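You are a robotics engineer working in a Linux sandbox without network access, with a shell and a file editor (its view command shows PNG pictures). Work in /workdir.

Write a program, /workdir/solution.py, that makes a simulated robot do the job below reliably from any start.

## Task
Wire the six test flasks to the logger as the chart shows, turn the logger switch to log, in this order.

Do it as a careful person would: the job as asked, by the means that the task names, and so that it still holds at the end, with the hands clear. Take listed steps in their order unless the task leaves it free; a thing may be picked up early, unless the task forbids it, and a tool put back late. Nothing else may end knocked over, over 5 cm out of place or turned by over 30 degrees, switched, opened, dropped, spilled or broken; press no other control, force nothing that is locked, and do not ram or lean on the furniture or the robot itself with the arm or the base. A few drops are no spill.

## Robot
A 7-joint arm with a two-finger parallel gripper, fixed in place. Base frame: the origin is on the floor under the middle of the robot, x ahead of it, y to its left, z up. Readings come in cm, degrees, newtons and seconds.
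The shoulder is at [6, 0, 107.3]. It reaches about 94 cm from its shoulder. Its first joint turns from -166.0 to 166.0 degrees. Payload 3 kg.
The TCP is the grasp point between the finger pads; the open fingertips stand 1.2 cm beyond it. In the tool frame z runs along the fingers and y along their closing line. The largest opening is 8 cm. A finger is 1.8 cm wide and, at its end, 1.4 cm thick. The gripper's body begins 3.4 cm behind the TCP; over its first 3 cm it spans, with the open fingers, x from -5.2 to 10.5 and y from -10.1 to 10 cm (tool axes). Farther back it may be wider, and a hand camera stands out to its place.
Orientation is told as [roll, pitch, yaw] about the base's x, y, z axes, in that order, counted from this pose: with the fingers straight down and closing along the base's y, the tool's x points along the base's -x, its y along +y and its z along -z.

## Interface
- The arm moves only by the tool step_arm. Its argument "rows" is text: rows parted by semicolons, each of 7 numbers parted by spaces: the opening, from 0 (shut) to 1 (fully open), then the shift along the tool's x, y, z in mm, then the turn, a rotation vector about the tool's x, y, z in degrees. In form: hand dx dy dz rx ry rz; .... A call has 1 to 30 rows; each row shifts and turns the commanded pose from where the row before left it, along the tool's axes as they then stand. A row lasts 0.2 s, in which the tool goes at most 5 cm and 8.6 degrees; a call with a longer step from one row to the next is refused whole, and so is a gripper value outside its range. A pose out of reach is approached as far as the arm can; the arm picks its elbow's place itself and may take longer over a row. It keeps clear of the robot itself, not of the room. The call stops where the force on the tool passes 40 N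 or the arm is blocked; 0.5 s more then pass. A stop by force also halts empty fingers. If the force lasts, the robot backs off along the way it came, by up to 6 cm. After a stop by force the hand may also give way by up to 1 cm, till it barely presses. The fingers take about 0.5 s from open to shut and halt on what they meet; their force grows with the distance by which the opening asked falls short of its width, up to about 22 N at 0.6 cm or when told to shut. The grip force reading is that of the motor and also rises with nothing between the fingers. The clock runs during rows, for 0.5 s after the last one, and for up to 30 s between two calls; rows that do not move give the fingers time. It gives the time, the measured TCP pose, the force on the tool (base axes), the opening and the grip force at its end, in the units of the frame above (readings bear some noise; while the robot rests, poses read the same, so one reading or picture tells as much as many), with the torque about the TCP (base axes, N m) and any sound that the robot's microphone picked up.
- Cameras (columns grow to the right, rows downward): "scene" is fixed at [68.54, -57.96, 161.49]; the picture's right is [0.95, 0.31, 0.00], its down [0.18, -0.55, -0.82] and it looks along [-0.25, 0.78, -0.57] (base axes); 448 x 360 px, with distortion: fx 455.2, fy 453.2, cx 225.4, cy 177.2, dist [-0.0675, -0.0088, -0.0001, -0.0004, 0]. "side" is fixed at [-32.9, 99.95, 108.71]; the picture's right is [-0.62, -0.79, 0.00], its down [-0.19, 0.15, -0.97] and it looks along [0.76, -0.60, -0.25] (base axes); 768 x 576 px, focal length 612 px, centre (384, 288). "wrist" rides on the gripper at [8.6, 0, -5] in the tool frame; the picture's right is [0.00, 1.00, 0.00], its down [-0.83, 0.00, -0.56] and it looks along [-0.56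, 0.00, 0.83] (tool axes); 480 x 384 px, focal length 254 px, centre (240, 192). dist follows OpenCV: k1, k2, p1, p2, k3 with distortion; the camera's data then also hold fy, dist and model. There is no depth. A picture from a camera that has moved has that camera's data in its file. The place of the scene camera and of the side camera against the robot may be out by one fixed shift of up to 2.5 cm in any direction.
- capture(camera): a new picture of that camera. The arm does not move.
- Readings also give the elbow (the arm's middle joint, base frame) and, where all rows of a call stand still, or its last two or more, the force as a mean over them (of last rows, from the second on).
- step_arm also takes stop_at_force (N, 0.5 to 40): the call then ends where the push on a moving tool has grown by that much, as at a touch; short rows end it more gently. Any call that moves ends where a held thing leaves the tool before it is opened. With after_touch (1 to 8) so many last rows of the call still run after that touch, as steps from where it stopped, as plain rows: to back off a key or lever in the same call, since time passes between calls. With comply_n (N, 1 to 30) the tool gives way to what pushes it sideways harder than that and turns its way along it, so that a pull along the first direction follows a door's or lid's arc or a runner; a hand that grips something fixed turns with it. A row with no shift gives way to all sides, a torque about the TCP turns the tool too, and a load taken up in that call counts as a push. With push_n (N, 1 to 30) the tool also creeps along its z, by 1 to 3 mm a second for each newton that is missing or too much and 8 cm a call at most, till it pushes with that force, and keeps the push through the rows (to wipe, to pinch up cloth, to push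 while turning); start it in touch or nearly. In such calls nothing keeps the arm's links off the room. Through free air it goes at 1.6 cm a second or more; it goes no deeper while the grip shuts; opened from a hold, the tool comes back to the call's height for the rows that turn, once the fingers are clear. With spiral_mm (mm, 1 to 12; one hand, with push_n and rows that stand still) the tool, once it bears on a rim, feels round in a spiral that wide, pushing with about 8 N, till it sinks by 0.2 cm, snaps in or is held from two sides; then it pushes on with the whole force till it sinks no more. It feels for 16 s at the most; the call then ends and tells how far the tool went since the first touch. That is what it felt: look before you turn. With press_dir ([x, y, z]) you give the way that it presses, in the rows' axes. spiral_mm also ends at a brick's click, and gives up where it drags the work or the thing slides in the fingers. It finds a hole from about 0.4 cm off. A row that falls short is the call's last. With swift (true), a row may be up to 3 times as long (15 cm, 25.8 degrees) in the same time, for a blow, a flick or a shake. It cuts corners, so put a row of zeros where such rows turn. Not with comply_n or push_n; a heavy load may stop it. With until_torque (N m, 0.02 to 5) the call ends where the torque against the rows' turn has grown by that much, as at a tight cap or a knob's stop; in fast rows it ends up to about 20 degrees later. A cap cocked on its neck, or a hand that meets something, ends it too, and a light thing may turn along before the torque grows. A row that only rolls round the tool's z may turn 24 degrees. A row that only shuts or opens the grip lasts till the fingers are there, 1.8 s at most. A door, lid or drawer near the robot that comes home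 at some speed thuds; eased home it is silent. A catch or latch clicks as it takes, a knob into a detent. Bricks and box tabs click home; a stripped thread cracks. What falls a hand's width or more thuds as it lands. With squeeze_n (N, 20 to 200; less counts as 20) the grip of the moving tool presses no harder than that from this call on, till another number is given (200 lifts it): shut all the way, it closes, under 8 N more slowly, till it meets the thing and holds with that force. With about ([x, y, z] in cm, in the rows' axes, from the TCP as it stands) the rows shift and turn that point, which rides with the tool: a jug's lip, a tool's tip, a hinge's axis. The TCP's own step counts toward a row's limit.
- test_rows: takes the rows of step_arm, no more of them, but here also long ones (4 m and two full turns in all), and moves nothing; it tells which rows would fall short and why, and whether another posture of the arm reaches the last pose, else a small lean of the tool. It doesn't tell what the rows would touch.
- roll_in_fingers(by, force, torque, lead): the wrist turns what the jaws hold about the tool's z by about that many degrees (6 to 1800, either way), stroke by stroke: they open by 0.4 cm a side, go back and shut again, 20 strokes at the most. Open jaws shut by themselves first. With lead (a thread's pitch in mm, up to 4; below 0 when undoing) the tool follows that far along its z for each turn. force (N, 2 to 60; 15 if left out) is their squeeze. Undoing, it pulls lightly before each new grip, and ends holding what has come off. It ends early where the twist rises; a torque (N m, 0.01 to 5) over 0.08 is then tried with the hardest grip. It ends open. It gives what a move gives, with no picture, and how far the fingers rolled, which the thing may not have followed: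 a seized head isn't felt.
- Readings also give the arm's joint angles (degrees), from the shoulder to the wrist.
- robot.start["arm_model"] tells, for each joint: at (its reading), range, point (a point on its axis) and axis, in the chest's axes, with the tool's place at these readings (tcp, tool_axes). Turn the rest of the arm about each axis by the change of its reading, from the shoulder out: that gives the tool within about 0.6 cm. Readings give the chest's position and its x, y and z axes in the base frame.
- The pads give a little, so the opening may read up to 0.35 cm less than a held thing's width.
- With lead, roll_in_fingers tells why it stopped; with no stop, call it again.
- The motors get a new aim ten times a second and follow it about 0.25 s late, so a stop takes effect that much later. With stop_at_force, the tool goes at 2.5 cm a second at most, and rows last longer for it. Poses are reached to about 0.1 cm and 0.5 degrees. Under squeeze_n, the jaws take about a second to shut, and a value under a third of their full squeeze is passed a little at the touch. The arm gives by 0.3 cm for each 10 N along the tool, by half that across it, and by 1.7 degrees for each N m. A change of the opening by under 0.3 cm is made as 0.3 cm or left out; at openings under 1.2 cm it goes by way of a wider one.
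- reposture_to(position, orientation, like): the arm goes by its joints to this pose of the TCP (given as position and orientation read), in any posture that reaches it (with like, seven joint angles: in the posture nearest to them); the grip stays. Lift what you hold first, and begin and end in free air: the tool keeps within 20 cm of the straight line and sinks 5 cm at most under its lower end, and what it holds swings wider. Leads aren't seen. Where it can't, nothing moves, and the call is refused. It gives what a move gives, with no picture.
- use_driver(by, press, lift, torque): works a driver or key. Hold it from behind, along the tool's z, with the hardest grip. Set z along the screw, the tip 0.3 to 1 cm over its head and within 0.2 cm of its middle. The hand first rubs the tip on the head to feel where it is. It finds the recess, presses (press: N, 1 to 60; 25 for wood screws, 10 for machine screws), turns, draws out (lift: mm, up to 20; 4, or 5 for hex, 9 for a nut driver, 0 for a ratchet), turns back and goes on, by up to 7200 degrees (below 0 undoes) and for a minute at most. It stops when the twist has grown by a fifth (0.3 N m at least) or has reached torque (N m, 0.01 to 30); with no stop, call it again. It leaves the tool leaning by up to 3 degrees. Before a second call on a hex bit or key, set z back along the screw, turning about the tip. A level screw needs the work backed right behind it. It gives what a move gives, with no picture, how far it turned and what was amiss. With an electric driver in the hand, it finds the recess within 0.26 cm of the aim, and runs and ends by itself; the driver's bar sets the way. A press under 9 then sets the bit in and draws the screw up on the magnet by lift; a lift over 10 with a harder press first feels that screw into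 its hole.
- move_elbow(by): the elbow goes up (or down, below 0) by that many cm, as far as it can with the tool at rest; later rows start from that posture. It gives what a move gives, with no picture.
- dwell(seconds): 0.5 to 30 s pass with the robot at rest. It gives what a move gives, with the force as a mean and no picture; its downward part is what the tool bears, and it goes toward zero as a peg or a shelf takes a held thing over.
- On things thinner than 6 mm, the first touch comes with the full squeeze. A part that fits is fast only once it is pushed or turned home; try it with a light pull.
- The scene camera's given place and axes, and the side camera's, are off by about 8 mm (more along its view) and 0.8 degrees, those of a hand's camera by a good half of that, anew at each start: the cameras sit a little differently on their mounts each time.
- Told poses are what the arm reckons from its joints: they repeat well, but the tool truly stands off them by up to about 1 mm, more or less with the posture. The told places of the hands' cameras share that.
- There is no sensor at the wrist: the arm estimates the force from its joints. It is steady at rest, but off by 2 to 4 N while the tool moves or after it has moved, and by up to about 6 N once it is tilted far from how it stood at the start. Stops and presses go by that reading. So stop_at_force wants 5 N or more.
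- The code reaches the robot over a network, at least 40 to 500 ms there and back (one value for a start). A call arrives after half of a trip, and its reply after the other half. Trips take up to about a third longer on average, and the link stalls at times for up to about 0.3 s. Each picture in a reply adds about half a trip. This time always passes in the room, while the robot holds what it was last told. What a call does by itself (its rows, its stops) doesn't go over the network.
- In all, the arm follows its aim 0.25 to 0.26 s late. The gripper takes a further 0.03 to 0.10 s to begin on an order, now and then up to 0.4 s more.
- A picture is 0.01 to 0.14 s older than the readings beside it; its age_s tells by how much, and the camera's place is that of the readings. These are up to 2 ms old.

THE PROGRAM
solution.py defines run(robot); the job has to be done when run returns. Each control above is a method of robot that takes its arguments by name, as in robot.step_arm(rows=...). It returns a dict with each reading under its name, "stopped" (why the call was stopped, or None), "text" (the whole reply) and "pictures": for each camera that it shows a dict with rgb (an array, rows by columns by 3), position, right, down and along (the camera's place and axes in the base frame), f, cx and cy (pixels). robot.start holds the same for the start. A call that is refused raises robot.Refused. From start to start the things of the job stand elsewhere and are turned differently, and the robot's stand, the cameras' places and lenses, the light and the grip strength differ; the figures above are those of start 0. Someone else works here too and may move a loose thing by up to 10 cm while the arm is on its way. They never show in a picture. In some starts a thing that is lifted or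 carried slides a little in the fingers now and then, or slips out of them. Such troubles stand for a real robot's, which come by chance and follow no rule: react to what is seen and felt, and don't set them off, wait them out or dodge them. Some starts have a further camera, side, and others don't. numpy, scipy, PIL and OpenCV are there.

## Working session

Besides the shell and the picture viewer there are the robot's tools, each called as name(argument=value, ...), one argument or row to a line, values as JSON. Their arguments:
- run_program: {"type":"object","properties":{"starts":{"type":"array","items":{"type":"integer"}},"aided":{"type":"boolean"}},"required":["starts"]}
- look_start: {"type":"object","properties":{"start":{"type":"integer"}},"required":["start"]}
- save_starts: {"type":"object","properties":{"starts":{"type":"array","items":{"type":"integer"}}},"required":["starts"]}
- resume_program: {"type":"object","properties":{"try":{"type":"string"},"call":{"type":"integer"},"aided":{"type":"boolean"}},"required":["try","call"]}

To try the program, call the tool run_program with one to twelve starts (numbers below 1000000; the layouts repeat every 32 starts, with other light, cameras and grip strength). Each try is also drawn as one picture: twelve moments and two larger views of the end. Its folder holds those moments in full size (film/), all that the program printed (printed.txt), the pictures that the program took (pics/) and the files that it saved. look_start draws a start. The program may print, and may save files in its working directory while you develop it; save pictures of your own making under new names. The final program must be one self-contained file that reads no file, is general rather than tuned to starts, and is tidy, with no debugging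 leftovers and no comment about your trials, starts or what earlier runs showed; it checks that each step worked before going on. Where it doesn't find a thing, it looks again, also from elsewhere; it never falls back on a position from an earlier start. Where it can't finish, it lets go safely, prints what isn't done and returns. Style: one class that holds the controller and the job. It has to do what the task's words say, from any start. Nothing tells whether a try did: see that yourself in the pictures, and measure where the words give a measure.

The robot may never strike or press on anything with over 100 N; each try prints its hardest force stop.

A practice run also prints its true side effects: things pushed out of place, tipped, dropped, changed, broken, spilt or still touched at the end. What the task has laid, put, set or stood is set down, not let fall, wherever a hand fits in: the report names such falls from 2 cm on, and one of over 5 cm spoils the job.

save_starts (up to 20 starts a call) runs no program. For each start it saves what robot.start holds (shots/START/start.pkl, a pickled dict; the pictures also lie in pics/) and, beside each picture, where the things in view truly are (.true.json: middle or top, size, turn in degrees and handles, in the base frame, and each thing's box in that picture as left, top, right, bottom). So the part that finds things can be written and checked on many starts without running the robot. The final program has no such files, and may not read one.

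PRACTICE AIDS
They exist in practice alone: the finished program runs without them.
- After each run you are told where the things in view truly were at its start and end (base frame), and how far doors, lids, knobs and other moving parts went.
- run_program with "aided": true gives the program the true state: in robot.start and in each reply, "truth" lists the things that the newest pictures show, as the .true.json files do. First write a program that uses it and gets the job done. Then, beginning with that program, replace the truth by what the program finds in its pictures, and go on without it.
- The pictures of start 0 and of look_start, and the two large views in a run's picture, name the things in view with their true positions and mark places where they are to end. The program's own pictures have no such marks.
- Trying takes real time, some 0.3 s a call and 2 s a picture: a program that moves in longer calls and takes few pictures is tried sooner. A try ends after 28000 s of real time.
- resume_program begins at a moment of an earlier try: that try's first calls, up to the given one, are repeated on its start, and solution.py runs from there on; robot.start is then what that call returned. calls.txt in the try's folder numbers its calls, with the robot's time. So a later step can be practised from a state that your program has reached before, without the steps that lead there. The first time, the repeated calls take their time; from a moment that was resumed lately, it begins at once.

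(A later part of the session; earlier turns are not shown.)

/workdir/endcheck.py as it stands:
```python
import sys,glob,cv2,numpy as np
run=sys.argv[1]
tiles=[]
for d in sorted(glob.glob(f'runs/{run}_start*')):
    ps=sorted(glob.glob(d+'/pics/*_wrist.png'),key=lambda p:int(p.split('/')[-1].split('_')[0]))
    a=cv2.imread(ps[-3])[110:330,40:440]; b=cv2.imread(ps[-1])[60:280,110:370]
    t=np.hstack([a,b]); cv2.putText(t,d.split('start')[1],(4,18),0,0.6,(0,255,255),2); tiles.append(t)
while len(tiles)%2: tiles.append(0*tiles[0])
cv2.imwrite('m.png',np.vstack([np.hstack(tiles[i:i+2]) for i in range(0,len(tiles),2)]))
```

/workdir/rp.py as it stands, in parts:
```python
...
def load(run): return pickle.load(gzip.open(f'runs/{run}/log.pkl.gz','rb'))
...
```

View /workdir/m.png

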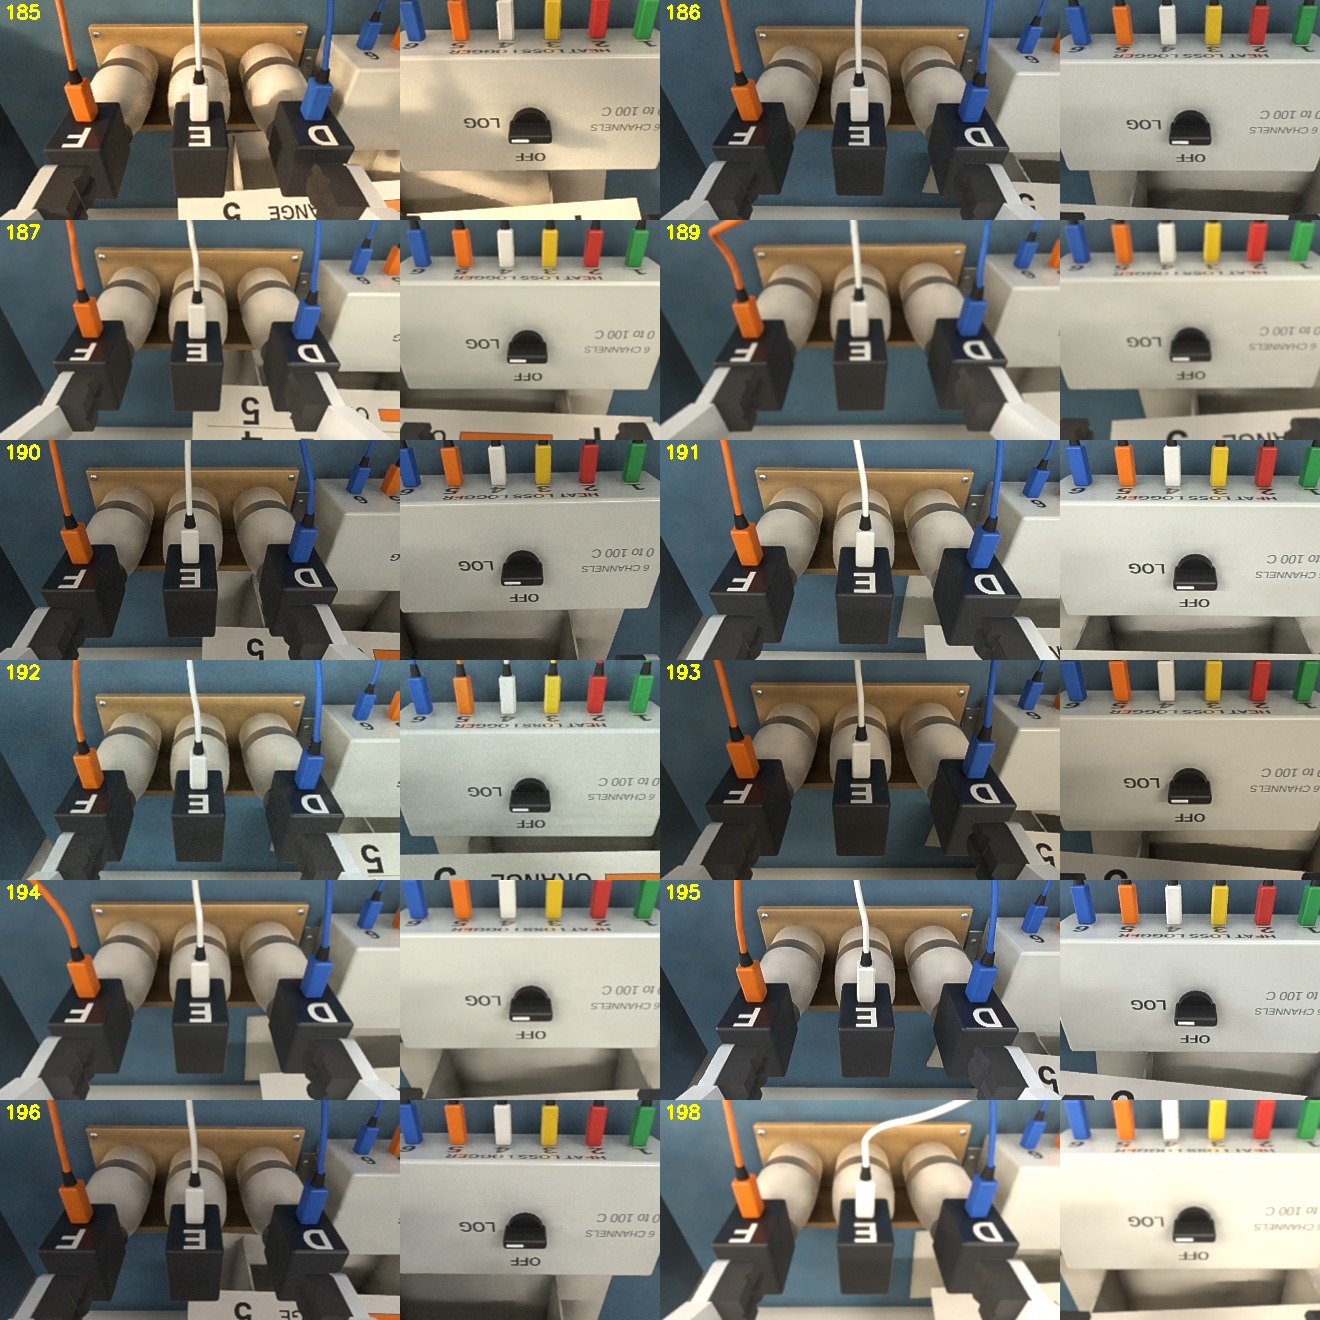

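run_program(
  starts=[1029,2044,3015,4010,5003,6028,7021,8009,90008,123461,654332,777777],
)

```text
start 1029: the program ran to its end; ended at 454 s after 267 calls; force stops 0; side effects: none; picture: runs/027_start1029/film.png
truly, at the start (base frame, cm): red lead middle [16.9, 58.0, 73.4]; red plug middle [14.7, 82.6, 73.6], turned -49.0 degrees; red plug middle [40.1, 52.5, 73.6], turned -50.0 degrees; yellow lead middle [20.5, 52.0, 73.2]; yellow plug middle [22.4, 71.1, 73.6], turned -59.0 degrees; yellow plug middle [38.4, 44.5, 73.6], turned -62.0 degrees; green lead middle [17.1, 55.0, 73.5]; green plug middle [15.1, 69.5, 73.6], turned -42.0 degrees; green plug middle [30.5, 52.8, 73.6], turned -42.0 degrees; blue lead middle [48.2, 24.5, 73.5]; blue plug middle [62.0, 21.9, 73.7], turned -47.0 degrees; blue plug middle [46.8, 38.8, 73.7], turned -46.0 degrees; white lead middle [50.9, 29.2, 73.2]; white plug middle [69.5, 24.1, 73.6], turned -52.0 degrees; white plug middle [50.2, 48.4, 73.6], turned -52.0 degrees; orange lead middle [49.2, 25.7, 73.3]
truly, at the end (base frame, cm): red lead middle [22.8, 63.2, 77.7]; red plug middle [22.2, 81.6, 88.0], turned -45.0 degrees; red plug middle [44.1, 59.7, 77.0], turned -45.0 degrees; yellow lead middle [29.1, 59.3, 78.1]; yellow plug middle [28.2, 75.6, 88.0], turned -45.0 degrees; yellow plug middle [46.9, 56.9, 77.0], turned -45.0 degrees; green lead middle [30.6, 60.0, 80.1]; green plug middle [34.2, 69.6, 88.0], turned -45.0 degrees; green plug middle [41.3, 62.5, 77.0], turned -45.0 degrees; blue lead middle [53.0, 37.5, 80.2]; blue plug middle [62.5, 41.3, 88.0], turned -45.0 degrees; blue plug middle [55.4, 48.4, 77.0], turned -45.0 degrees; white lead middle [52.6, 36.4, 77.9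]; white plug middle [68.5, 35.3, 88.0], turned -45.0 degrees; white plug middle [49.8, 54.0, 77.0], turned -45.0 degrees; orange lead middle [54.4, 31.5, 79.7]
All six flasks are wired and the logger is switched to LOG.

start 2044: the program ran to its end; ended at 433 s after 255 calls; force stops 0; side effects: none; picture: runs/027_start2044/film.png
truly, at the start (base frame, cm): red lead middle [7.4, 57.1, 73.2]; red plug middle [6.4, 81.4, 73.6], turned -52.0 degrees; red plug middle [30.7, 50.5, 73.6], turned -55.0 degrees; yellow lead middle [16.0, 52.7, 73.3]; yellow plug middle [13.0, 71.2, 73.6], turned -44.0 degrees; yellow plug middle [35.7, 50.1, 73.6], turned -50.0 degrees; green lead middle [12.2, 58.5, 73.4]; green plug middle [10.1, 72.3, 73.6], turned -45.0 degrees; green plug middle [26.3, 57.0, 73.6], turned -45.0 degrees; blue lead middle [46.5, 31.4, 73.3]; blue plug middle [59.4, 25.5, 73.6], turned -61.0 degrees; blue plug middle [48.5, 45.4, 73.6], turned -61.0 degrees; white lead middle [46.4, 27.1, 73.2]; white plug middle [65.5, 24.5, 73.6], turned -44.0 degrees; white plug middle [43.1, 46.1, 73.6], turned -44.0 degrees; orange lead middle [38.1, 19.7, 71.3]
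truly, at the end (base frame, cm): red lead middle [14.4, 61.9, 77.2]; red plug middle [15.1, 81.6, 88.0], turned -46.0 degrees; red plug middle [37.0, 59.7, 77.0], turned -45.0 degrees; yellow lead middle [22.2, 59.0, 78.7]; yellow plug middle [21.1, 75.6, 88.0], turned -45.0 degrees; yellow plug middle [39.9, 56.9, 77.0], turned -45.0 degrees; green lead middle [22.8, 61.6, 81.2]; green plug middle [27.1, 69.6, 88.0], turned -46.0 degrees; green plug middle [34.2, 62.5, 77.0], turned -45.0 degrees; blue lead middle [46.6, 37.7, 79.3]; blue plug middle [55.4, 41.3, 88.0], turned -45.0 degrees; blue plug middle [48.4, 48.4, 77.0], turned -45.0 degrees; white lead middle [45.5, 37.2, 77.8]; white plug middle [61.4, 35.3, 88.0], turned -45.0 degrees; white plug middle [42.7, 54.0, 77.0], turned -45.0 degrees; orange lead middle [47.0, 29.2, 77.2]
All six flasks are wired and the logger is switched to LOG.

start 3015: the program ran to its end; ended at 470 s after 245 calls; force stops 0; side effects: none; picture: runs/027_start3015/film.png
truly, at the start (base frame, cm): red lead middle [39.3, 31.5, 73.2]; red plug middle [49.7, 50.5, 73.6], turned -82.0 degrees; red plug middle [55.3, 11.4, 73.6], turned -82.0 degrees; yellow lead middle [46.7, 33.4, 73.2]; yellow plug middle [57.4, 49.4, 73.6], turned -86.0 degrees; yellow plug middle [58.5, 18.3, 73.6], turned -88.0 degrees; green lead middle [43.7, 32.7, 73.4]; green plug middle [53.9, 42.0, 73.6], turned -105.0 degrees; green plug middle [49.8, 19.4, 73.7], turned -105.0 degrees; blue lead middle [50.9, -11.0, 73.3]; blue plug middle [56.3, -24.0, 73.6], turned -104.0 degrees; blue plug middle [61.9, -2.0, 73.6], turned -104.0 degrees; white lead middle [45.5, -12.7, 73.2]; white plug middle [56.9, -28.3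, 73.6], turned -90.0 degrees; white plug middle [56.9, 2.8, 73.6], turned -90.0 degrees; orange lead middle [34.0, -10.3, 70.2]
truly, at the end (base frame, cm): red lead middle [50.2, 33.2, 76.9]; red plug middle [63.4, 47.0, 88.0], turned -90.0 degrees; red plug middle [63.3, 16.0, 77.0], turned -90.0 degrees; yellow lead middle [52.7, 26.3, 78.2]; yellow plug middle [63.4, 38.5, 88.0], turned -90.0 degrees; yellow plug middle [63.4, 12.0, 77.0], turned -90.0 degrees; green lead middle [54.0, 25.8, 80.3]; green plug middle [63.4, 30.0, 88.0], turned -90.0 degrees; green plug middle [63.4, 20.0, 77.0], turned -90.0 degrees; blue lead middle [54.6, -6.3, 79.3]; blue plug middle [63.4, -10.0, 88.0], turned -90.0 degrees; blue plug middle [63.4, 0.0, 77.0], turned -90.0 degrees; white lead middle [53.7, -6.1, 77.7]; white plug middle [63.4, -18.5, 88.0], turned -90.0 degrees; white plug middle [63.4, 8.0, 77.0], turned -90.0 degrees; orange lead middle [48.9, -11.8, 77.3]
All six flasks are wired and the logger is switched to LOG.

start 4010: the program ran to its end; ended at 544 s after 273 calls; force stops 0; side effects: none; picture: runs/027_start4010/film.png
truly, at the start (base frame, cm): red lead middle [0.7, 50.8, 73.2]; red plug middle [0.7, 75.1, 73.6], turned -54.0 degrees; red plug middle [23.8, 43.1, 73.6], turned -54.0 degrees; yellow lead middle [5.3, 51.8, 73.3]; yellow plug middle [2.0, 71.3, 73.6], turned -40.0 degrees; yellow plug middle [24.5, 48.9, 73.6], turned -49.0 degrees; green lead middle [5.5, 50.4, 73.4]; green plug middle [1.9, 64.2, 73.6], turned -36.0 degrees; green plug middle [19.6, 50.1, 73.6], turned -38.0 degrees; blue lead middle [32.3, 22.9, 73.5]; blue plug middle [46.2, 16.6, 73.7], turned -72.0 degrees; blue plug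 middle [34.4, 35.4, 73.6], turned -72.0 degrees; white lead middle [36.8, 19.4, 73.2]; white plug middle [55.2, 17.0, 73.6], turned -38.0 degrees; white plug middle [33.0, 38.2, 73.6], turned -45.0 degrees; orange lead middle [29.6, 17.4, 72.9]
truly, at the end (base frame, cm): red lead middle [7.4, 55.0, 77.3]; red plug middle [8.0, 74.5, 88.0], turned -45.0 degrees; red plug middle [30.0, 52.6, 77.0], turned -45.0 degrees; yellow lead middle [14.8, 53.1, 78.7]; yellow plug middle [14.1, 68.5, 88.0], turned -45.0 degrees; yellow plug middle [32.8, 49.8, 77.0], turned -45.0 degrees; green lead middle [16.9, 52.8, 79.6]; green plug middle [20.1, 62.5, 88.0], turned -45.0 degrees; green plug middle [27.2, 55.4, 77.0], turned -45.0 degrees; blue lead middle [39.1, 30.5, 79.8]; blue plug middle [48.4, 34.2, 88.0], turned -45.0 degrees; blue plug middle [41.3, 41.3, 77.0], turned -45.0 degrees; white lead middle [37.9, 29.8, 78.8]; white plug middle [54.4, 28.2, 88.0], turned -45.0 degrees; white plug middle [35.6, 47.0, 77.0], turned -45.0 degrees; orange lead middle [39.1, 23.3, 77.1]
All six flasks are wired and the logger is switched to LOG.

start 5003: the program ran to its end; ended at 434 s after 242 calls; force stops 0; side effects: none; picture: runs/027_start5003/film.png
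truly, at the start (base frame, cm): red lead middle [7.2, 52.0, 73.1]; red plug middle [9.3, 76.2, 73.6], turned -58.0 degrees; red plug middle [29.5, 42.3, 73.6], turned -61.0 degrees; yellow lead middle [13.5, 48.2, 73.3]; yellow plug middle [6.1, 66.0, 73.6], turned -28.0 degrees; yellow plug middle [32.5, 50.1, 73.6], turned -30.0 degrees; green lead middle [16.9, 57.4, 73.3]; green plug middle [16.2, 71.5, 73.6], turned -50.0 degrees; green plug middle [30.7, 54.0, 73.6], turned -50.0 degrees; blue lead middle [47.0, 24.1, 73.4]; blue plug middle [60.0, 17.9, 73.7], turned -67.0 degrees; blue plug middle [49.4, 37.9, 73.6], turned -62.0 degrees; white lead middle [48.6, 22.7, 73.4]; white plug middle [68.0, 20.0, 73.6], turned -48.0 degrees; white plug middle [46.2, 41.7, 73.6], turned -40.0 degrees; orange lead middle [40.2, 21.2, 73.0]
truly, at the end (base frame, cm): red lead middle [18.8, 60.0, 77.2]; red plug middle [18.6, 78.1, 88.0], turned -45.0 degrees; red plug middle [40.6, 56.1, 77.0], turned -45.0 degrees; yellow lead middle [25.5, 55.5, 78.0]; yellow plug middle [24.7, 72.0, 88.0], turned -45.0 degrees; yellow plug middle [43.4, 53.3, 77.0], turned -45.0 degrees; green lead middle [27.0, 56.5, 80.2]; green plug middle [30.7, 66.0, 88.0], turned -45.0 degrees; green plug middle [37.8, 59.0, 77.0], turned -45.0 degrees; blue lead middle [49.3, 34.4, 79.7]; blue plug middle [59.0, 37.8, 88.0], turned -45.0 degrees; blue plug middle [51.9, 44.8, 77.0], turned -45.0 degrees; white lead middle [49.4, 32.5, 78.8]; white plug middle [65.0, 31.7, 88.0], turned -45.0 degrees; white plug middle [46.2, 50.5, 77.0], turned -45.0 degrees; orange lead middle [49.7, 26.9, 77.1]
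All six flasks are wired and the logger is switched to LOG.

start 6028: the program ran to its end; ended at 496 s after 260 calls; force stops 0; side effects: none; picture: runs/027_start6028/film.png
truly, at the start (base frame, cm): red lead middle [33.4, 26.9, 73.0]; red plug middle [45.7, 47.8, 73.6], turned -85.0 degrees; red plug middle [49.3, 8.5, 73.6], turned -85.0 degrees; yellow lead middle [35.1, 31.6, 73.2]; yellow plug middle [50.0, 43.9, 73.6], turned -104.0 degrees; yellow plug middle [42.3, 13.7, 73.6], turned -104.0 degrees; green lead middle [39.7, 24.3, 73.3]; green plug middle [43.8, 37.8, 73.6], turned -70.0 degrees; green plug middle [51.5, 16.5, 73.6], turned -70.0 degrees; blue lead middle [41.2, -15.2, 73.3]; blue plug middle [46.8, -28.2, 73.6], turned -104.0 degrees; blue plug middle [52.2, -6.2, 73.6], turned -104.0 degrees; white lead middle [38.3, -17.6, 73.2]; white plug middle [49.0, -33.7, 73.6], turned -92.0 degrees; white plug middle [50.3, -2.6, 73.6], turned -92.0 degrees; orange lead middle [36.2, -18.3, 73.2]
truly, at the end (base frame, cm): red lead middle [45.6, 26.7, 77.9]; red plug middle [58.4, 42.0, 88.0], turned -90.0 degrees; red plug middle [58.4, 11.0, 77.0], turned -90.0 degrees; yellow lead middle [47.3, 21.4, 78.2]; yellow plug middle [58.4, 33.5, 88.0], turned -90.0 degrees; yellow plug middle [58.4, 7.0, 77.0], turned -90.0 degrees; green lead middle [49.0, 20.8, 80.2]; green plug middle [58.4, 25.0, 88.0], turned -90.0 degrees; green plug middle [58.4, 15.0, 77.0], turned -90.0 degrees; blue lead middle [49.4, -11.1, 79.5]; blue plug middle [58.4, -15.0, 88.0], turned -90.0 degrees; blue plug middle [58.4, -5.0, 77.0], turned -90.0 degrees; white lead middle [48.1, -10.8, 78.3]; white plug middle [58.4, -23.5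, 88.0], turned -90.0 degrees; white plug middle [58.4, 3.0, 77.0], turned -90.0 degrees; orange lead middle [43.9, -17.7, 77.3]
All six flasks are wired and the logger is switched to LOG.

start 7021: the program ran to its end; ended at 511 s after 244 calls; force stops 0; side effects: none; picture: runs/027_start7021/film.png
truly, at the start (base frame, cm): red lead middle [-0.9, 53.5, 73.2]; red plug middle [-3.1, 77.7, 73.6], turned -49.0 degrees; red plug middle [22.8, 47.8, 73.6], turned -49.0 degrees; yellow lead middle [-2.6, 44.8, 72.4]; yellow plug middle [1.3, 63.8, 73.7], turned -62.0 degrees; yellow plug middle [14.0, 35.4, 73.6], turned -66.0 degrees; green lead middle [2.8, 58.1, 73.3]; green plug middle [0.1, 72.1, 73.6], turned -43.0 degrees; green plug middle [16.8, 56.7, 73.6], turned -43.0 degrees; blue lead middle [32.7, 23.7, 73.3]; blue plug middle [46.7, 21.3, 73.6], turned -46.0 degrees; blue plug middle [31.0, 37.8, 73.6], turned -46.0 degrees; white lead middle [30.6, 19.9, 73.3]; white plug middle [50.2, 18.4, 73.6], turned -42.0 degrees; white plug middle [26.4, 37.9, 73.7], turned -45.0 degrees; orange lead middle [29.2, 23.3, 73.3]
truly, at the end (base frame, cm): red lead middle [4.1, 58.0, 77.2]; red plug middle [4.5, 78.1, 88.0], turned -45.0 degrees; red plug middle [26.4, 56.1, 77.0], turned -45.0 degrees; yellow lead middle [12.5, 57.0, 77.7]; yellow plug middle [10.5, 72.0, 88.0], turned -45.0 degrees; yellow plug middle [29.3, 53.3, 77.0], turned -45.0 degrees; green lead middle [13.0, 57.0, 79.4]; green plug middle [16.5, 66.0, 88.0], turned -45.0 degrees; green plug middle [23.6, 59.0, 77.0], turned -45.0 degrees; blue lead middle [33.9, 35.3, 80.9]; blue plug middle [44.8, 37.8, 88.0], turned -45.0 degrees; blue plug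 middle [37.7, 44.8, 77.0], turned -45.0 degrees; white lead middle [34.7, 32.1, 79.0]; white plug middle [50.8, 31.7, 88.0], turned -45.0 degrees; white plug middle [32.1, 50.5, 77.0], turned -45.0 degrees; orange lead middle [37.5, 26.5, 78.9]
All six flasks are wired and the logger is switched to LOG.

start 8009: the program ran to its end; ended at 380 s after 229 calls; force stops 0; side effects: none; picture: runs/027_start8009/film.png
truly, at the start (base frame, cm): red lead middle [50.9, 30.9, 71.5]; red plug middle [63.1, 51.8, 73.6], turned -86.0 degrees; red plug middle [66.1, 12.4, 73.6], turned -86.0 degrees; yellow lead middle [56.3, 32.2, 73.2]; yellow plug middle [67.3, 48.1, 73.6], turned -88.0 degrees; yellow plug middle [68.1, 17.0, 73.6], turned -88.0 degrees; green lead middle [60.0, 33.8, 73.3]; green plug middle [70.9, 42.9, 73.6], turned -103.0 degrees; green plug middle [65.6, 20.8, 73.6], turned -103.0 degrees; blue lead middle [61.2, -13.1, 73.3]; blue plug middle [70.8, -23.5, 73.6], turned -84.0 degrees; blue plug middle [68.4, -0.9, 73.6], turned -84.0 degrees; white lead middle [58.4, -12.3, 73.2]; white plug middle [69.3, -28.2, 73.6], turned -92.0 degrees; white plug middle [70.2, 2.9, 73.6], turned -92.0 degrees; orange lead middle [52.1, -18.0, 72.6]
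truly, at the end (base frame, cm): red lead middle [64.0, 32.0, 77.3]; red plug middle [78.4, 47.0, 88.0], turned -90.0 degrees; red plug middle [78.4, 16.0, 77.0], turned -90.0 degrees; yellow lead middle [67.8, 26.2, 78.2]; yellow plug middle [78.4, 38.5, 88.0], turned -90.0 degrees; yellow plug middle [78.4, 12.0, 77.0], turned -90.0 degrees; green lead middle [69.0, 25.9, 80.3]; green plug middle [78.4, 30.0, 88.0], turned -90.0 degrees; green plug middle [78.4, 20.0, 77.0], turned -90.0 degrees; blue lead middle [69.6, -6.2, 79.3]; blue plug middle [78.4, -10.0, 88.0], turned -90.0 degrees; blue plug middle [78.4, 0.0, 77.0], turned -90.0 degrees; white lead middle [68.5, -5.9, 77.9]; white plug middle [78.4, -18.5, 88.0], turned -90.0 degrees; white plug middle [78.4, 8.0, 77.0], turned -90.0 degrees; orange lead middle [64.6, -13.0, 76.8]
All six flasks are wired and the logger is switched to LOG.

start 90008: the program ran to its end; ended at 442 s after 259 calls; force stops 0; side effects: none; picture: runs/027_start90008/film.png
truly, at the start (base frame, cm): red lead middle [6.7, 43.7, 73.2]; red plug middle [0.5, 67.2, 73.6], turned -39.0 degrees; red plug middle [31.0, 42.2, 73.6], turned -39.0 degrees; yellow lead middle [6.1, 45.5, 73.2]; yellow plug middle [4.3, 64.7, 73.6], turned -49.0 degrees; yellow plug middle [24.9, 41.4, 73.6], turned -49.0 degrees; green lead middle [13.1, 47.7, 73.3]; green plug middle [7.1, 60.6, 73.6], turned -29.0 degrees; green plug middle [27.1, 49.7, 73.6], turned -29.0 degrees; blue lead middle [43.3, 19.9, 73.3]; blue plug middle [56.9, 16.1, 73.6], turned -52.0 degrees; blue plug middle [43.0, 34.1, 73.6], turned -52.0 degrees; white lead middle [38.2, 12.3, 73.2]; white plug middle [57.2, 9.7, 73.6], turned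 -44.0 degrees; white plug middle [35.1, 31.4, 73.6], turned -42.0 degrees; orange lead middle [39.7, 15.2, 73.4]
truly, at the end (base frame, cm): red lead middle [12.0, 50.2, 77.2]; red plug middle [11.6, 71.0, 88.0], turned -45.0 degrees; red plug middle [33.5, 49.1, 77.0], turned -45.0 degrees; yellow lead middle [18.9, 48.2, 78.5]; yellow plug middle [17.6, 65.0, 87.9], turned -45.0 degrees; yellow plug middle [36.3, 46.2, 77.0], turned -45.0 degrees; green lead middle [19.9, 49.4, 80.3]; green plug middle [23.6, 59.0, 88.0], turned -45.0 degrees; green plug middle [30.7, 51.9, 77.0], turned -45.0 degrees; blue lead middle [42.4, 27.0, 80.1]; blue plug middle [51.9, 30.7, 88.0], turned -45.0 degrees; blue plug middle [44.8, 37.8, 77.0], turned -45.0 degrees; white lead middle [41.3, 25.8, 78.6]; white plug middle [57.9, 24.7, 88.0], turned -45.0 degrees; white plug middle [39.2, 43.4, 77.0], turned -45.0 degrees; orange lead middle [42.8, 19.5, 77.2]
All six flasks are wired and the logger is switched to LOG.

start 123461: the program ran to its end; ended at 420 s after 241 calls; force stops 0; side effects: none; picture: runs/027_start123461/film.png
truly, at the start (base frame, cm): red lead middle [16.9, 58.0, 73.4]; red plug middle [14.7, 82.6, 73.6], turned -49.0 degrees; red plug middle [40.1, 52.5, 73.6], turned -50.0 degrees; yellow lead middle [20.5, 52.0, 73.2]; yellow plug middle [22.4, 71.1, 73.6], turned -59.0 degrees; yellow plug middle [38.4, 44.5, 73.6], turned -62.0 degrees; green lead middle [17.1, 55.0, 73.5]; green plug middle [15.1, 69.5, 73.6], turned -42.0 degrees; green plug middle [30.5, 52.8, 73.6], turned -42.0 degrees; blue lead middle [48.2, 24.5, 73.5]; blue plug middle [62.0, 21.9, 73.7], turned -47.0 degrees; blue plug middle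 [46.8, 38.8, 73.7], turned -46.0 degrees; white lead middle [50.9, 29.2, 73.2]; white plug middle [69.5, 24.1, 73.6], turned -52.0 degrees; white plug middle [50.2, 48.4, 73.6], turned -52.0 degrees; orange lead middle [49.2, 25.7, 73.3]
truly, at the end (base frame, cm): red lead middle [22.8, 63.2, 77.7]; red plug middle [22.2, 81.6, 88.0], turned -45.0 degrees; red plug middle [44.1, 59.7, 77.0], turned -45.0 degrees; yellow lead middle [29.0, 59.3, 78.1]; yellow plug middle [28.2, 75.6, 88.0], turned -45.0 degrees; yellow plug middle [47.0, 56.9, 77.0], turned -45.0 degrees; green lead middle [30.5, 60.0, 80.2]; green plug middle [34.2, 69.6, 88.0], turned -45.0 degrees; green plug middle [41.3, 62.5, 77.0], turned -45.0 degrees; blue lead middle [53.4, 37.5, 79.7]; blue plug middle [62.5, 41.3, 88.0], turned -45.0 degrees; blue plug middle [55.4, 48.4, 77.0], turned -45.0 degrees; white lead middle [52.3, 36.5, 78.0]; white plug middle [68.5, 35.3, 88.0], turned -45.0 degrees; white plug middle [49.8, 54.0, 77.0], turned -45.0 degrees; orange lead middle [54.4, 32.1, 78.9]
All six flasks are wired and the logger is switched to LOG.

start 654332: the program ran to its end; ended at 408 s after 244 calls; force stops 0; side effects: none; picture: runs/027_start654332/film.png
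truly, at the start (base frame, cm): red lead middle [7.4, 57.1, 73.2]; red plug middle [6.4, 81.4, 73.6], turned -52.0 degrees; red plug middle [30.7, 50.5, 73.6], turned -55.0 degrees; yellow lead middle [16.0, 52.7, 73.3]; yellow plug middle [13.0, 71.2, 73.6], turned -44.0 degrees; yellow plug middle [35.7, 50.1, 73.6], turned -50.0 degrees; green lead middle [12.2, 58.5, 73.4]; green plug middle [10.1, 72.3, 73.6], turned -45.0 degrees; green plug middle [26.3, 57.0, 73.6], turned -45.0 degrees; blue lead middle [46.5, 31.4, 73.3]; blue plug middle [59.4, 25.5, 73.6], turned -61.0 degrees; blue plug middle [48.5, 45.4, 73.6], turned -61.0 degrees; white lead middle [46.4, 27.1, 73.2]; white plug middle [65.5, 24.5, 73.6], turned -44.0 degrees; white plug middle [43.1, 46.1, 73.6], turned -44.0 degrees; orange lead middle [38.1, 19.7, 71.3]
truly, at the end (base frame, cm): red lead middle [14.5, 61.9, 77.2]; red plug middle [15.1, 81.6, 88.0], turned -45.0 degrees; red plug middle [37.0, 59.7, 77.0], turned -45.0 degrees; yellow lead middle [22.2, 59.0, 78.7]; yellow plug middle [21.1, 75.6, 88.0], turned -45.0 degrees; yellow plug middle [39.9, 56.9, 77.0], turned -45.0 degrees; green lead middle [22.9, 61.5, 80.9]; green plug middle [27.1, 69.6, 88.0], turned -45.0 degrees; green plug middle [34.2, 62.5, 77.0], turned -45.0 degrees; blue lead middle [46.6, 37.7, 79.3]; blue plug middle [55.4, 41.3, 88.0], turned -45.0 degrees; blue plug middle [48.4, 48.4, 77.0], turned -45.0 degrees; white lead middle [45.5, 37.2, 77.9]; white plug middle [61.4, 35.3, 88.0], turned -45.0 degrees; white plug middle [42.7, 54.0, 77.0], turned -45.0 degrees; orange lead middle [47.0, 29.3, 77.3]
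All six flasks are wired and the logger is switched to LOG.

start 777777: the program ran to its end; ended at 442 s after 258 calls; force stops 1, the hardest at 40 N; side effects: none; picture: runs/027_start777777/film.png
truly, at the start (base frame, cm): red lead middle [9.5, 58.2, 73.2]; red plug middle [6.8, 82.2, 73.6], turned -48.0 degrees; red plug middle [33.0, 52.6, 73.6], turned -50.0 degrees; yellow lead middle [10.9, 53.8, 73.4]; yellow plug middle [5.3, 73.3, 73.6], turned -30.0 degrees; yellow plug middle [28.9, 53.7, 73.6], turned -32.0 degrees; green lead middle [11.3, 58.7, 73.3]; green plug middle [10.8, 72.9, 73.6], turned -51.0 degrees; green plug middle [25.0, 55.2, 73.6], turned -51.0 degrees; blue lead middle [46.3, 31.7, 73.3]; blue plug middle [59.8, 27.4, 73.6], turned -54.0 degrees; blue plug middle [46.6, 45.9, 73.6], turned -55.0 degrees; white lead middle [44.4, 23.6, 73.2]; white plug middle [63.7, 22.8, 73.6], turned -39.0 degrees; white plug middle [39.4, 42.2, 73.6], turned -39.0 degrees; orange lead middle [40.4, 23.1, 73.2]
truly, at the end (base frame, cm): red lead middle [14.6, 61.9, 77.1]; red plug middle [15.1, 81.6, 88.0], turned -46.0 degrees; red plug middle [37.0, 59.7, 77.0], turned -45.0 degrees; yellow lead middle [22.3, 58.9, 78.6]; yellow plug middle [21.1, 75.6, 88.0], turned -45.0 degrees; yellow plug middle [39.9, 56.8, 77.0], turned -45.0 degrees; green lead middle [23.5, 60.0, 80.3]; green plug middle [27.1, 69.6, 88.0], turned -45.0 degrees; green plug middle [34.2, 62.5, 77.0], turned -45.0 degrees; blue lead middle [46.3, 37.6, 79.6]; blue plug middle [55.4, 41.3, 88.0], turned -45.0 degrees; blue plug middle [48.4, 48.4, 77.0], turned -45.0 degrees; white lead middle [45.2, 37.2, 78.1]; white plug middle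 [61.4, 35.3, 88.0], turned -45.0 degrees; white plug middle [42.7, 54.0, 77.0], turned -45.0 degrees; orange lead middle [48.0, 29.7, 76.6]
All six flasks are wired and the logger is switched to LOG.
```

```bash
cd /workdir; grep -v -E "step_arm$|capture$" runs/026_start194/calls.txt | head
```

```text
67 109.1 s reposture_to
84 136.7 s reposture_to
101 165.2 s reposture_to
244 423.1 s reposture_to
```

```bash
cd /workdir && python3 endcheck.py 027 && cmp solution.py runs/027_start777777/solution.py && cmp solution.py runs/026_start185/solution.py && echo same; for d in runs/02[67]_start*; do echo $d $(cat $d/printed.txt | wc -l) $(ls $d | tr '\n' ' '); done | head -30
```

```text
same
runs/026_start185 1 calls.txt film film.png pics printed.txt solution.py
runs/026_start186 1 calls.txt film film.png pics printed.txt solution.py
runs/026_start187 1 calls.txt film film.png pics printed.txt solution.py
runs/026_start189 1 calls.txt film film.png pics printed.txt solution.py
runs/026_start190 1 calls.txt film film.png pics printed.txt solution.py
runs/026_start191 1 calls.txt film film.png pics printed.txt solution.py
runs/026_start192 1 calls.txt film film.png pics printed.txt solution.py
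runs/026_start193 1 calls.txt film film.png pics printed.txt solution.py
runs/026_start194 1 calls.txt film film.png pics printed.txt solution.py
runs/026_start195 1 calls.txt film film.png pics printed.txt solution.py
runs/026_start196 1 calls.txt film film.png pics printed.txt solution.py
runs/026_start198 1 calls.txt film film.png pics printed.txt solution.py
runs/027_start1029 1 calls.txt film film.png pics printed.txt solution.py
runs/027_start123461 1 calls.txt film film.png pics printed.txt solution.py
runs/027_start2044 1 calls.txt film film.png pics printed.txt solution.py
runs/027_start3015 1 calls.txt film film.png pics printed.txt solution.py
runs/027_start4010 1 calls.txt film film.png pics printed.txt solution.py
runs/027_start5003 1 calls.txt film film.png pics printed.txt solution.py
runs/027_start6028 1 calls.txt film film.png pics printed.txt solution.py
runs/027_start654332 1 calls.txt film film.png pics printed.txt solution.py
runs/027_start7021 1 calls.txt film film.png pics printed.txt solution.py
runs/027_start777777 1 calls.txt film film.png pics printed.txt solution.py
runs/027_start8009 1 calls.txt film film.png pics printed.txt solution.py
runs/027_start90008 1 calls.txt film film.png pics printed.txt solution.py
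```

View /workdir/m.png

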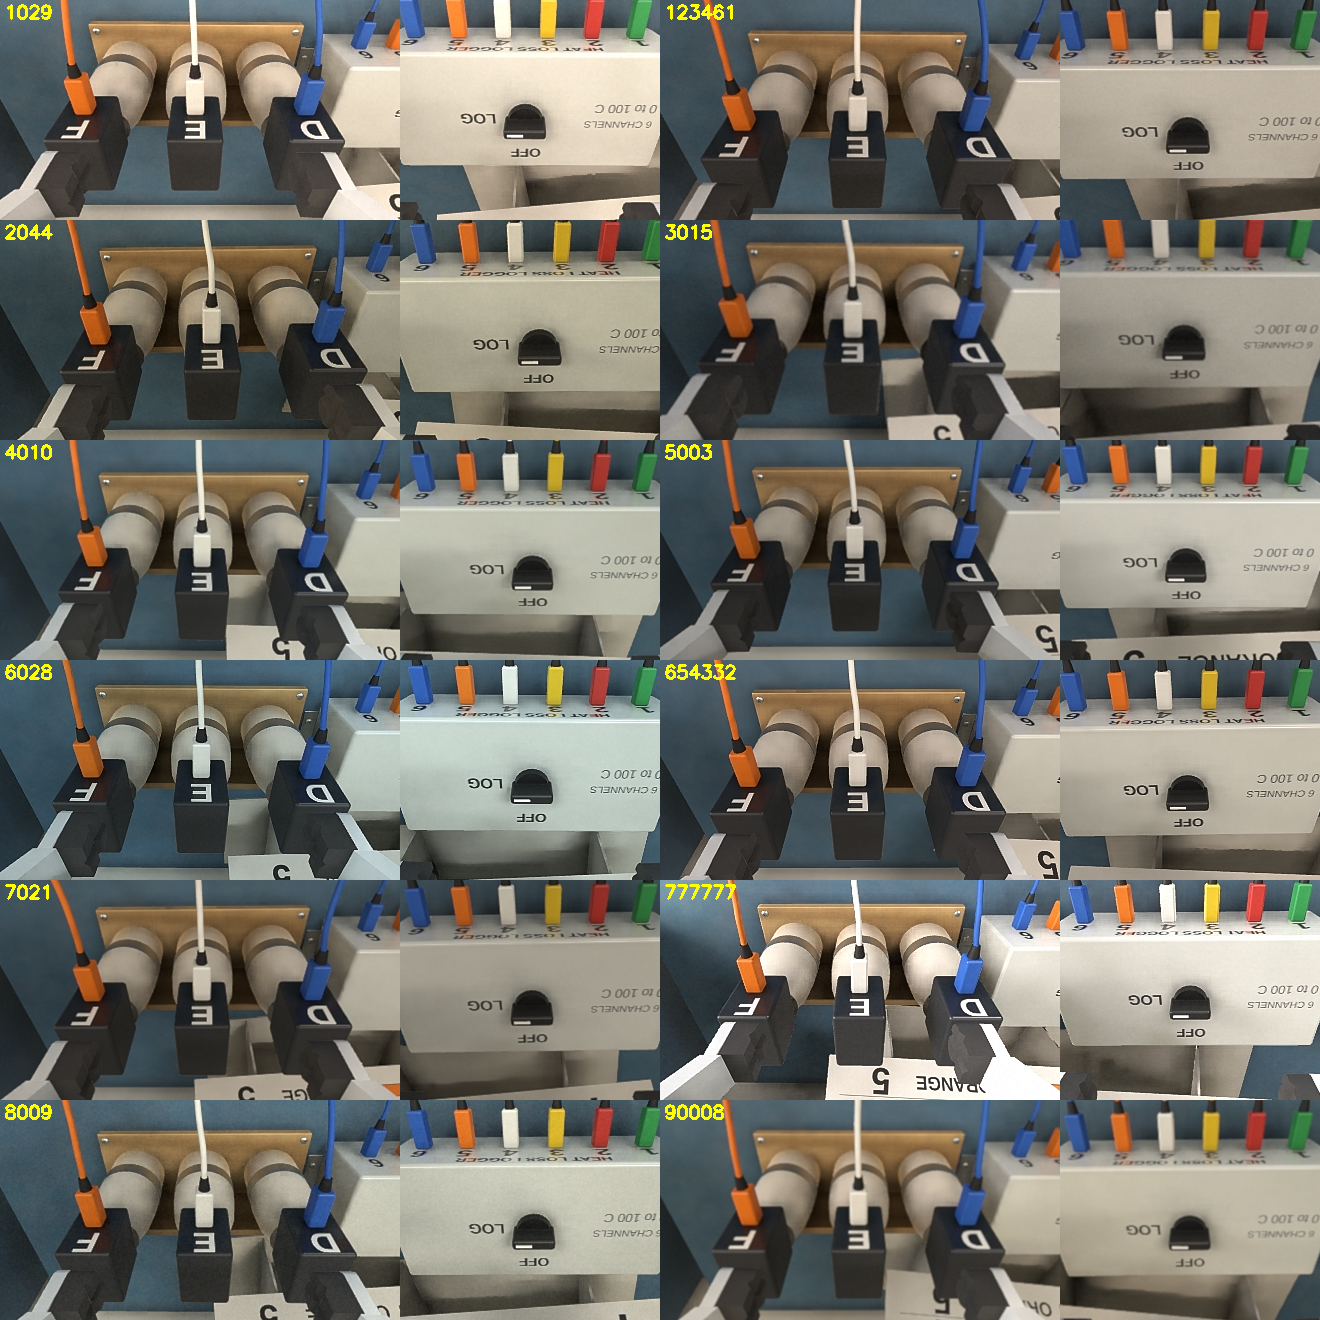

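```bash
cd /workdir && grep -h -o -E "stopped in row [0-9]+: .{0,45}" runs/02[145]_start*/dbg.txt | sed -E 's/row [0-9]+/row N/' | sort | uniq -c; grep -n -B3 -A2 -E "\[stop #[0-9]+\]" runs/02[0145]_start*/dbg.txt | grep -B3 -A2 -E "stop #" | grep -v "changed by as much" | grep -E -B2 -A1 "stop #.*(40|limit|blocked|passed)" | cut -c1-190 | head -60; cat src/dev.py
```

```text
      3 stopped in row N: it sank and bears again, or is held from two 
    842 stopped in row N: the force on the tool changed by as much as w
      2 stopped in row N: the force on the tool passed its limit at 40 
      1 stopped in row N: the force on the tool passed its limit at 54 
     33 stopped in row N: the torque grew by the amount asked; the comm
runs/020_start124/dbg.txt-291-  TOW green [ 3.41 11.5   0.  ] [-10.   8.] [-5.44 11.21 -9.  ] 11.6 1.54 None
runs/020_start124/dbg.txt-292-  pinch 455 -1.9 0.99229175
runs/020_start124/dbg.txt:293:   [stop #457] stopped in row 9: the force on the tool passed its limit at 40 N (the 
runs/020_start124/dbg.txt-294-  down [-0.06  0.07  0.08] [-0.6, 0.0, 1.0]
--
runs/021_start133/dbg.txt-218-  pinch 315 -0.5 0.9473433
runs/021_start133/dbg.txt-219-  down [-0.08 -0.02  0.17] [0.1, -0.9, 2.7]
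runs/021_start133/dbg.txt:220:   [stop #318] stopped in row 1: the force on the tool passed its limit at 40 N (the 
runs/021_start133/dbg.txt-221-  BAD GRIP 0.0 0.17
--
runs/021_start135/dbg.txt-116-  TOW orange [-20.22  -4.97   4.67] [-21.   0.] [-24.31  -5.1   -2.83] 4.1 0.26 1.31
runs/021_start135/dbg.txt-117-  pinch 151 0.0 0.84013736
runs/021_start135/dbg.txt:118:   [stop #153] stopped in row 10: the force on the tool passed its limit at 40 N (the
runs/021_start135/dbg.txt-119-  down [ 0.01 -0.06 -0.  ] [0.1, -1.1, -0.8]
--
runs/024_start165/dbg.txt-174-  hover 251 [  0.86  -0.83 181.31] 0.5
runs/024_start165/dbg.txt-175-  down [-0.05  0.04  0.12] [-2.0, -0.7, 4.8]
runs/024_start165/dbg.txt:176:   [stop #254] stopped in row 1: the force on the tool passed its limit at 54 N (the 
runs/024_start165/dbg.txt-177-  BAD GRIP 0.23 0.76


class Recorder:
    """Development only: records every call and reply."""
    def __init__(self, robot):
        self._r = robot; self.start = robot.start; self.Refused = robot.Refused; self.log = []
    def __getattr__(self, name):
        def call(**k):
            try:
                r = getattr(self._r, name)(**k)
            except self._r.Refused as e:
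                self.log.append((name, k, ('refused', str(e)))); raise
            self.log.append((name, k, r))
            if r.get('stopped'): dbg('   [stop #%d]' % len(self.log), r['stopped'][:70])
            return r
        return call
    def save(self):
        import pickle, gzip
        with gzip.open('log.pkl.gz', 'wb', compresslevel=1) as f:
            pickle.dump((self.start, self.log), f)


_DBG = []
def dbg(*a):
    if not _DBG: _DBG.append(open('dbg.txt', 'w'))
    print(*[np.round(x, 2) if isinstance(x, (np.ndarray, float)) else x for x in a], file=_DBG[0], flush=True)
```

```bash
cd /workdir && python3 - <<'E'
import gzip,pickle,glob,re
import numpy as np
for run,n in (('021_start135',153),('020_start124',457),('021_start133',318)):
    s,log=pickle.load(gzip.open(f'runs/{run}/log.pkl.gz'))
    for i in range(n-2,n+1):
        name,k,r=log[i]
        rows=k.get('rows','').split(';')
        print(run,i+1,name,len(rows),rows[0][:60],{a:b for a,b in k.items() if a!='rows'},r.get('position'),r.get('orientation'),r.get('force'),r.get('grip_width'),r.get('stopped'))
    print()
E
grep -h -A2 "  pinch " runs/02[0145]_start*/dbg.txt | grep -E "down|stop" | cut -c1-90 | head -70
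```

```text
021_start135 152 step_arm 1 0.2000 -0.1086 -1.2171 14.3472 0.1999 0.1002 -0.1217 {} [40.57, 5.0, 77.73] [-0.2, 0.2, -3.2] [-0.2, -0.8, 0.4] 1.6 None
021_start135 153 step_arm 10 0.2000 -0.0000 0.0000 4.3750 -0.0000 -0.0000 0.0000 {'stop_at_force': 8} [40.57, 4.97, 74.22] [-0.2, 0.2, -3.2] [0.1, -1.1, -0.8] 1.6 stopped in row 10: the force on the tool passed its limit at 40 N (the readings are from after the stop); the commanded pose is now the measured one
021_start135 154 step_arm 1 0.0000 0.0000 0.0000 0.0000 0.0000 0.0000 0.0000 {} [40.57, 4.97, 74.2] [-0.2, 0.2, -3.2] [0.1, -1.2, -0.8] 0.22 None

020_start124 456 step_arm 2 0.2000 0.1004 -9.1037 7.2788 -0.0030 -0.0500 -0.0111 {} [30.8, 58.54, 77.77] [0.1, -14.9, 36.1] [-0.9, 1.0, 0.2] 1.61 None
020_start124 457 step_arm 9 0.2000 0.0000 -0.0000 5.0000 0.0000 -0.0000 0.0000 {'stop_at_force': 8} [31.49, 59.08, 74.51] [0.0, -14.9, 36.0] [-0.6, 0.0, 1.0] 1.61 stopped in row 9: the force on the tool passed its limit at 40 N (the readings are from after the stop); the commanded pose is now the measured one
020_start124 458 step_arm 1 0.0000 0.0000 0.0000 0.0000 0.0000 0.0000 0.0000 {} [31.49, 59.08, 74.51] [0.0, -14.9, 36.0] [-0.4, 0.3, 1.0] 0.0 None

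021_start133 317 step_arm 9 0.2000 -0.0000 0.0000 5.0000 0.0000 0.0000 0.0000 {'stop_at_force': 8} [52.07, 42.05, 74.45] [0.0, -14.9, 85.7] [0.1, -0.9, 2.7] 1.6 None
021_start133 318 step_arm 1 0.0000 0.0000 0.0000 0.0000 0.0000 0.0000 0.0000 {} [52.04, 42.03, 74.46] [0.0, -14.8, 85.7] [-1.4, 0.4, -1.0] 0.92 stopped in row 1: the force on the tool passed its limit at 40 N (the readings are from after the stop); the commanded pose is now the measured one
021_start133 319 step_arm 1 0.0000 0.0000 0.0000 0.0000 0.0000 0.0000 0.0000 {} [52.04, 42.03, 74.45] [0.0, -14.8, 85.7] [-1.4, 0.4, -1.0] 0.0 None

  down [-0.    0.04 -0.  ] [1.9, -1.9, 2.8]
  down [ 0.   -0.06  0.05] [-0.3, -0.6, 2.9]
   [stop #199] stopped in row 9: the force on the tool changed by as much as was aske
  down [-0.07  0.05  0.12] [2.0, 0.0, -0.1]
  down [ 0.02  0.03 -0.  ] [1.0, 1.5, -1.6]
  down [-0.03 -0.06 -0.01] [0.3, 1.7, 1.3]
  down [ 0.03 -0.03 -0.02] [1.2, 0.4, -1.1]
   [stop #112] stopped in row 10: the force on the tool changed by as much as was ask
  down [-0.01 -0.06  0.22] [-0.1, -1.1, 1.4]
   [stop #123] stopped in row 9: the force on the tool changed by as much as was aske
  down [ 0.02 -0.03  0.23] [0.3, -1.1, 0.3]
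   [stop #135] stopped in row 9: the force on the tool changed by as much as was aske
  down [ 0.09 -0.02  0.21] [-0.2, -0.8, 1.5]
  down [ 0.05 -0.05  0.01] [0.4, 0.9, -0.2]
   [stop #171] stopped in row 10: the force on the tool changed by as much as was ask
  down [0.03 0.04 0.29] [-0.6, 0.9, 2.1]
  down [0.02 0.01 0.02] [0.5, 1.6, -0.8]
  down [0.03 0.02 0.03] [1.5, 0.0, -1.9]
  down [ 0.   -0.03  0.  ] [0.2, 1.1, -0.7]
  down [-0.05  0.05 -0.01] [0.8, 0.7, -0.2]
  down [ 0.01 -0.01 -0.02] [1.0, 0.4, -0.8]
  down [-0.04 -0.   -0.04] [0.2, 0.0, 0.0]
  down [-0.03 -0.06 -0.05] [0.2, 1.6, 0.1]
  down [0.04 0.03 0.01] [1.1, 1.2, -1.3]
  down [ 0.03  0.01 -0.02] [1.0, -0.6, -0.8]
  down [-0.03 -0.03  0.  ] [-0.2, 0.6, 0.1]
  down [0.02 0.05 0.03] [0.4, 0.1, 0.0]
   [stop #457] stopped in row 9: the force on the tool passed its limit at 40 N (the 
  down [-0.06  0.07  0.08] [-0.6, 0.0, 1.0]
  down [0.04 0.1  0.  ] [-1.0, -0.2, 0.9]
  down [ 0.    0.03 -0.1 ] [-1.1, 1.4, 0.0]
  down [0.05 0.   0.09] [0.2, 0.1, 1.5]
  down [-0.    0.06 -0.04] [-0.5, 1.4, -0.3]
  down [ 0.    0.   -0.01] [-0.9, 0.6, 0.7]
   [stop #709] stopped in row 9: the force on the tool changed by as much as was aske
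  down [0.01 0.04 0.23] [-2.5, -0.2, 3.2]
  down [-0.01  0.    0.17] [-1.3, 0.5, 6.0]
  down [-0.03 -0.04 -0.02] [-1.3, -0.4, 0.8]
  down [-0.03  0.01  0.19] [-1.6, -1.6, 5.6]
   [stop #901] stopped in row 9: the force on the tool changed by as much as was aske
  down [ 0.03 -0.06  0.24] [-0.4, 0.7, 2.5]
   [stop #912] stopped in row 9: the force on the tool changed by as much as was aske
  down [ 0.11 -0.03  0.26] [-0.9, 1.7, 3.0]
   [stop #951] stopped in row 9: the force on the tool changed by as much as was aske
  down [ 0.   -0.02  0.24] [-1.0, 1.4, 2.7]
   [stop #966] stopped in row 10: the force on the tool changed by as much as was ask
  down [0.03 0.07 0.23] [-1.0, -0.1, 3.0]
  down [0.   0.04 0.01] [-1.4, 0.3, -0.2]
   [stop #992] stopped in row 9: the force on the tool changed by as much as was aske
  down [-0.02  0.07  0.26] [-0.6, 0.5, 2.4]
  down [-0.06 -0.01 -0.1 ] [-0.8, 0.3, 1.5]
   [stop #1138] stopped in row 10: the force on the tool changed by as much as was ask
  down [0.08 0.06 0.24] [-1.3, 1.4, 1.9]
   [stop #1153] stopped in row 9: the force on the tool changed by as much as was aske
  down [0.03 0.   0.27] [-2.0, 1.2, 2.7]
   [stop #1168] stopped in row 9: the force on the tool changed by as much as was aske
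  down [-0.02  0.    0.28] [-1.6, 0.3, 2.6]
   [stop #1237] stopped in row 10: the force on the tool changed by as much as was ask
  down [0.06 0.02 0.26] [-1.3, 0.9, 2.9]
   [stop #1252] stopped in row 9: the force on the tool changed by as much as was aske
  down [0.08 0.08 0.63] [-1.7, 0.4, 1.5]
   [stop #1266] stopped in row 9: the force on the tool changed by as much as was aske
  down [-0.01  0.01  0.27] [-1.8, 0.0, 1.5]
  down [-0.08 -0.01 -0.02] [-1.8, 0.4, 1.3]
  down [-0.04  0.01 -0.07] [-2.4, 1.3, 1.5]
  down [-0.02  0.01 -0.05] [0.7, -0.6, 0.5]
  down [ 0.05 -0.01 -0.06] [0.9, 0.6, 1.1]
  down [-0.03  0.    0.01] [1.3, -1.7, 0.3]
  down [ 0.03 -0.08 -0.01] [-0.5, -0.2, 2.5]
   [stop #218] stopped in row 9: the force on the tool changed by as much as was aske
```

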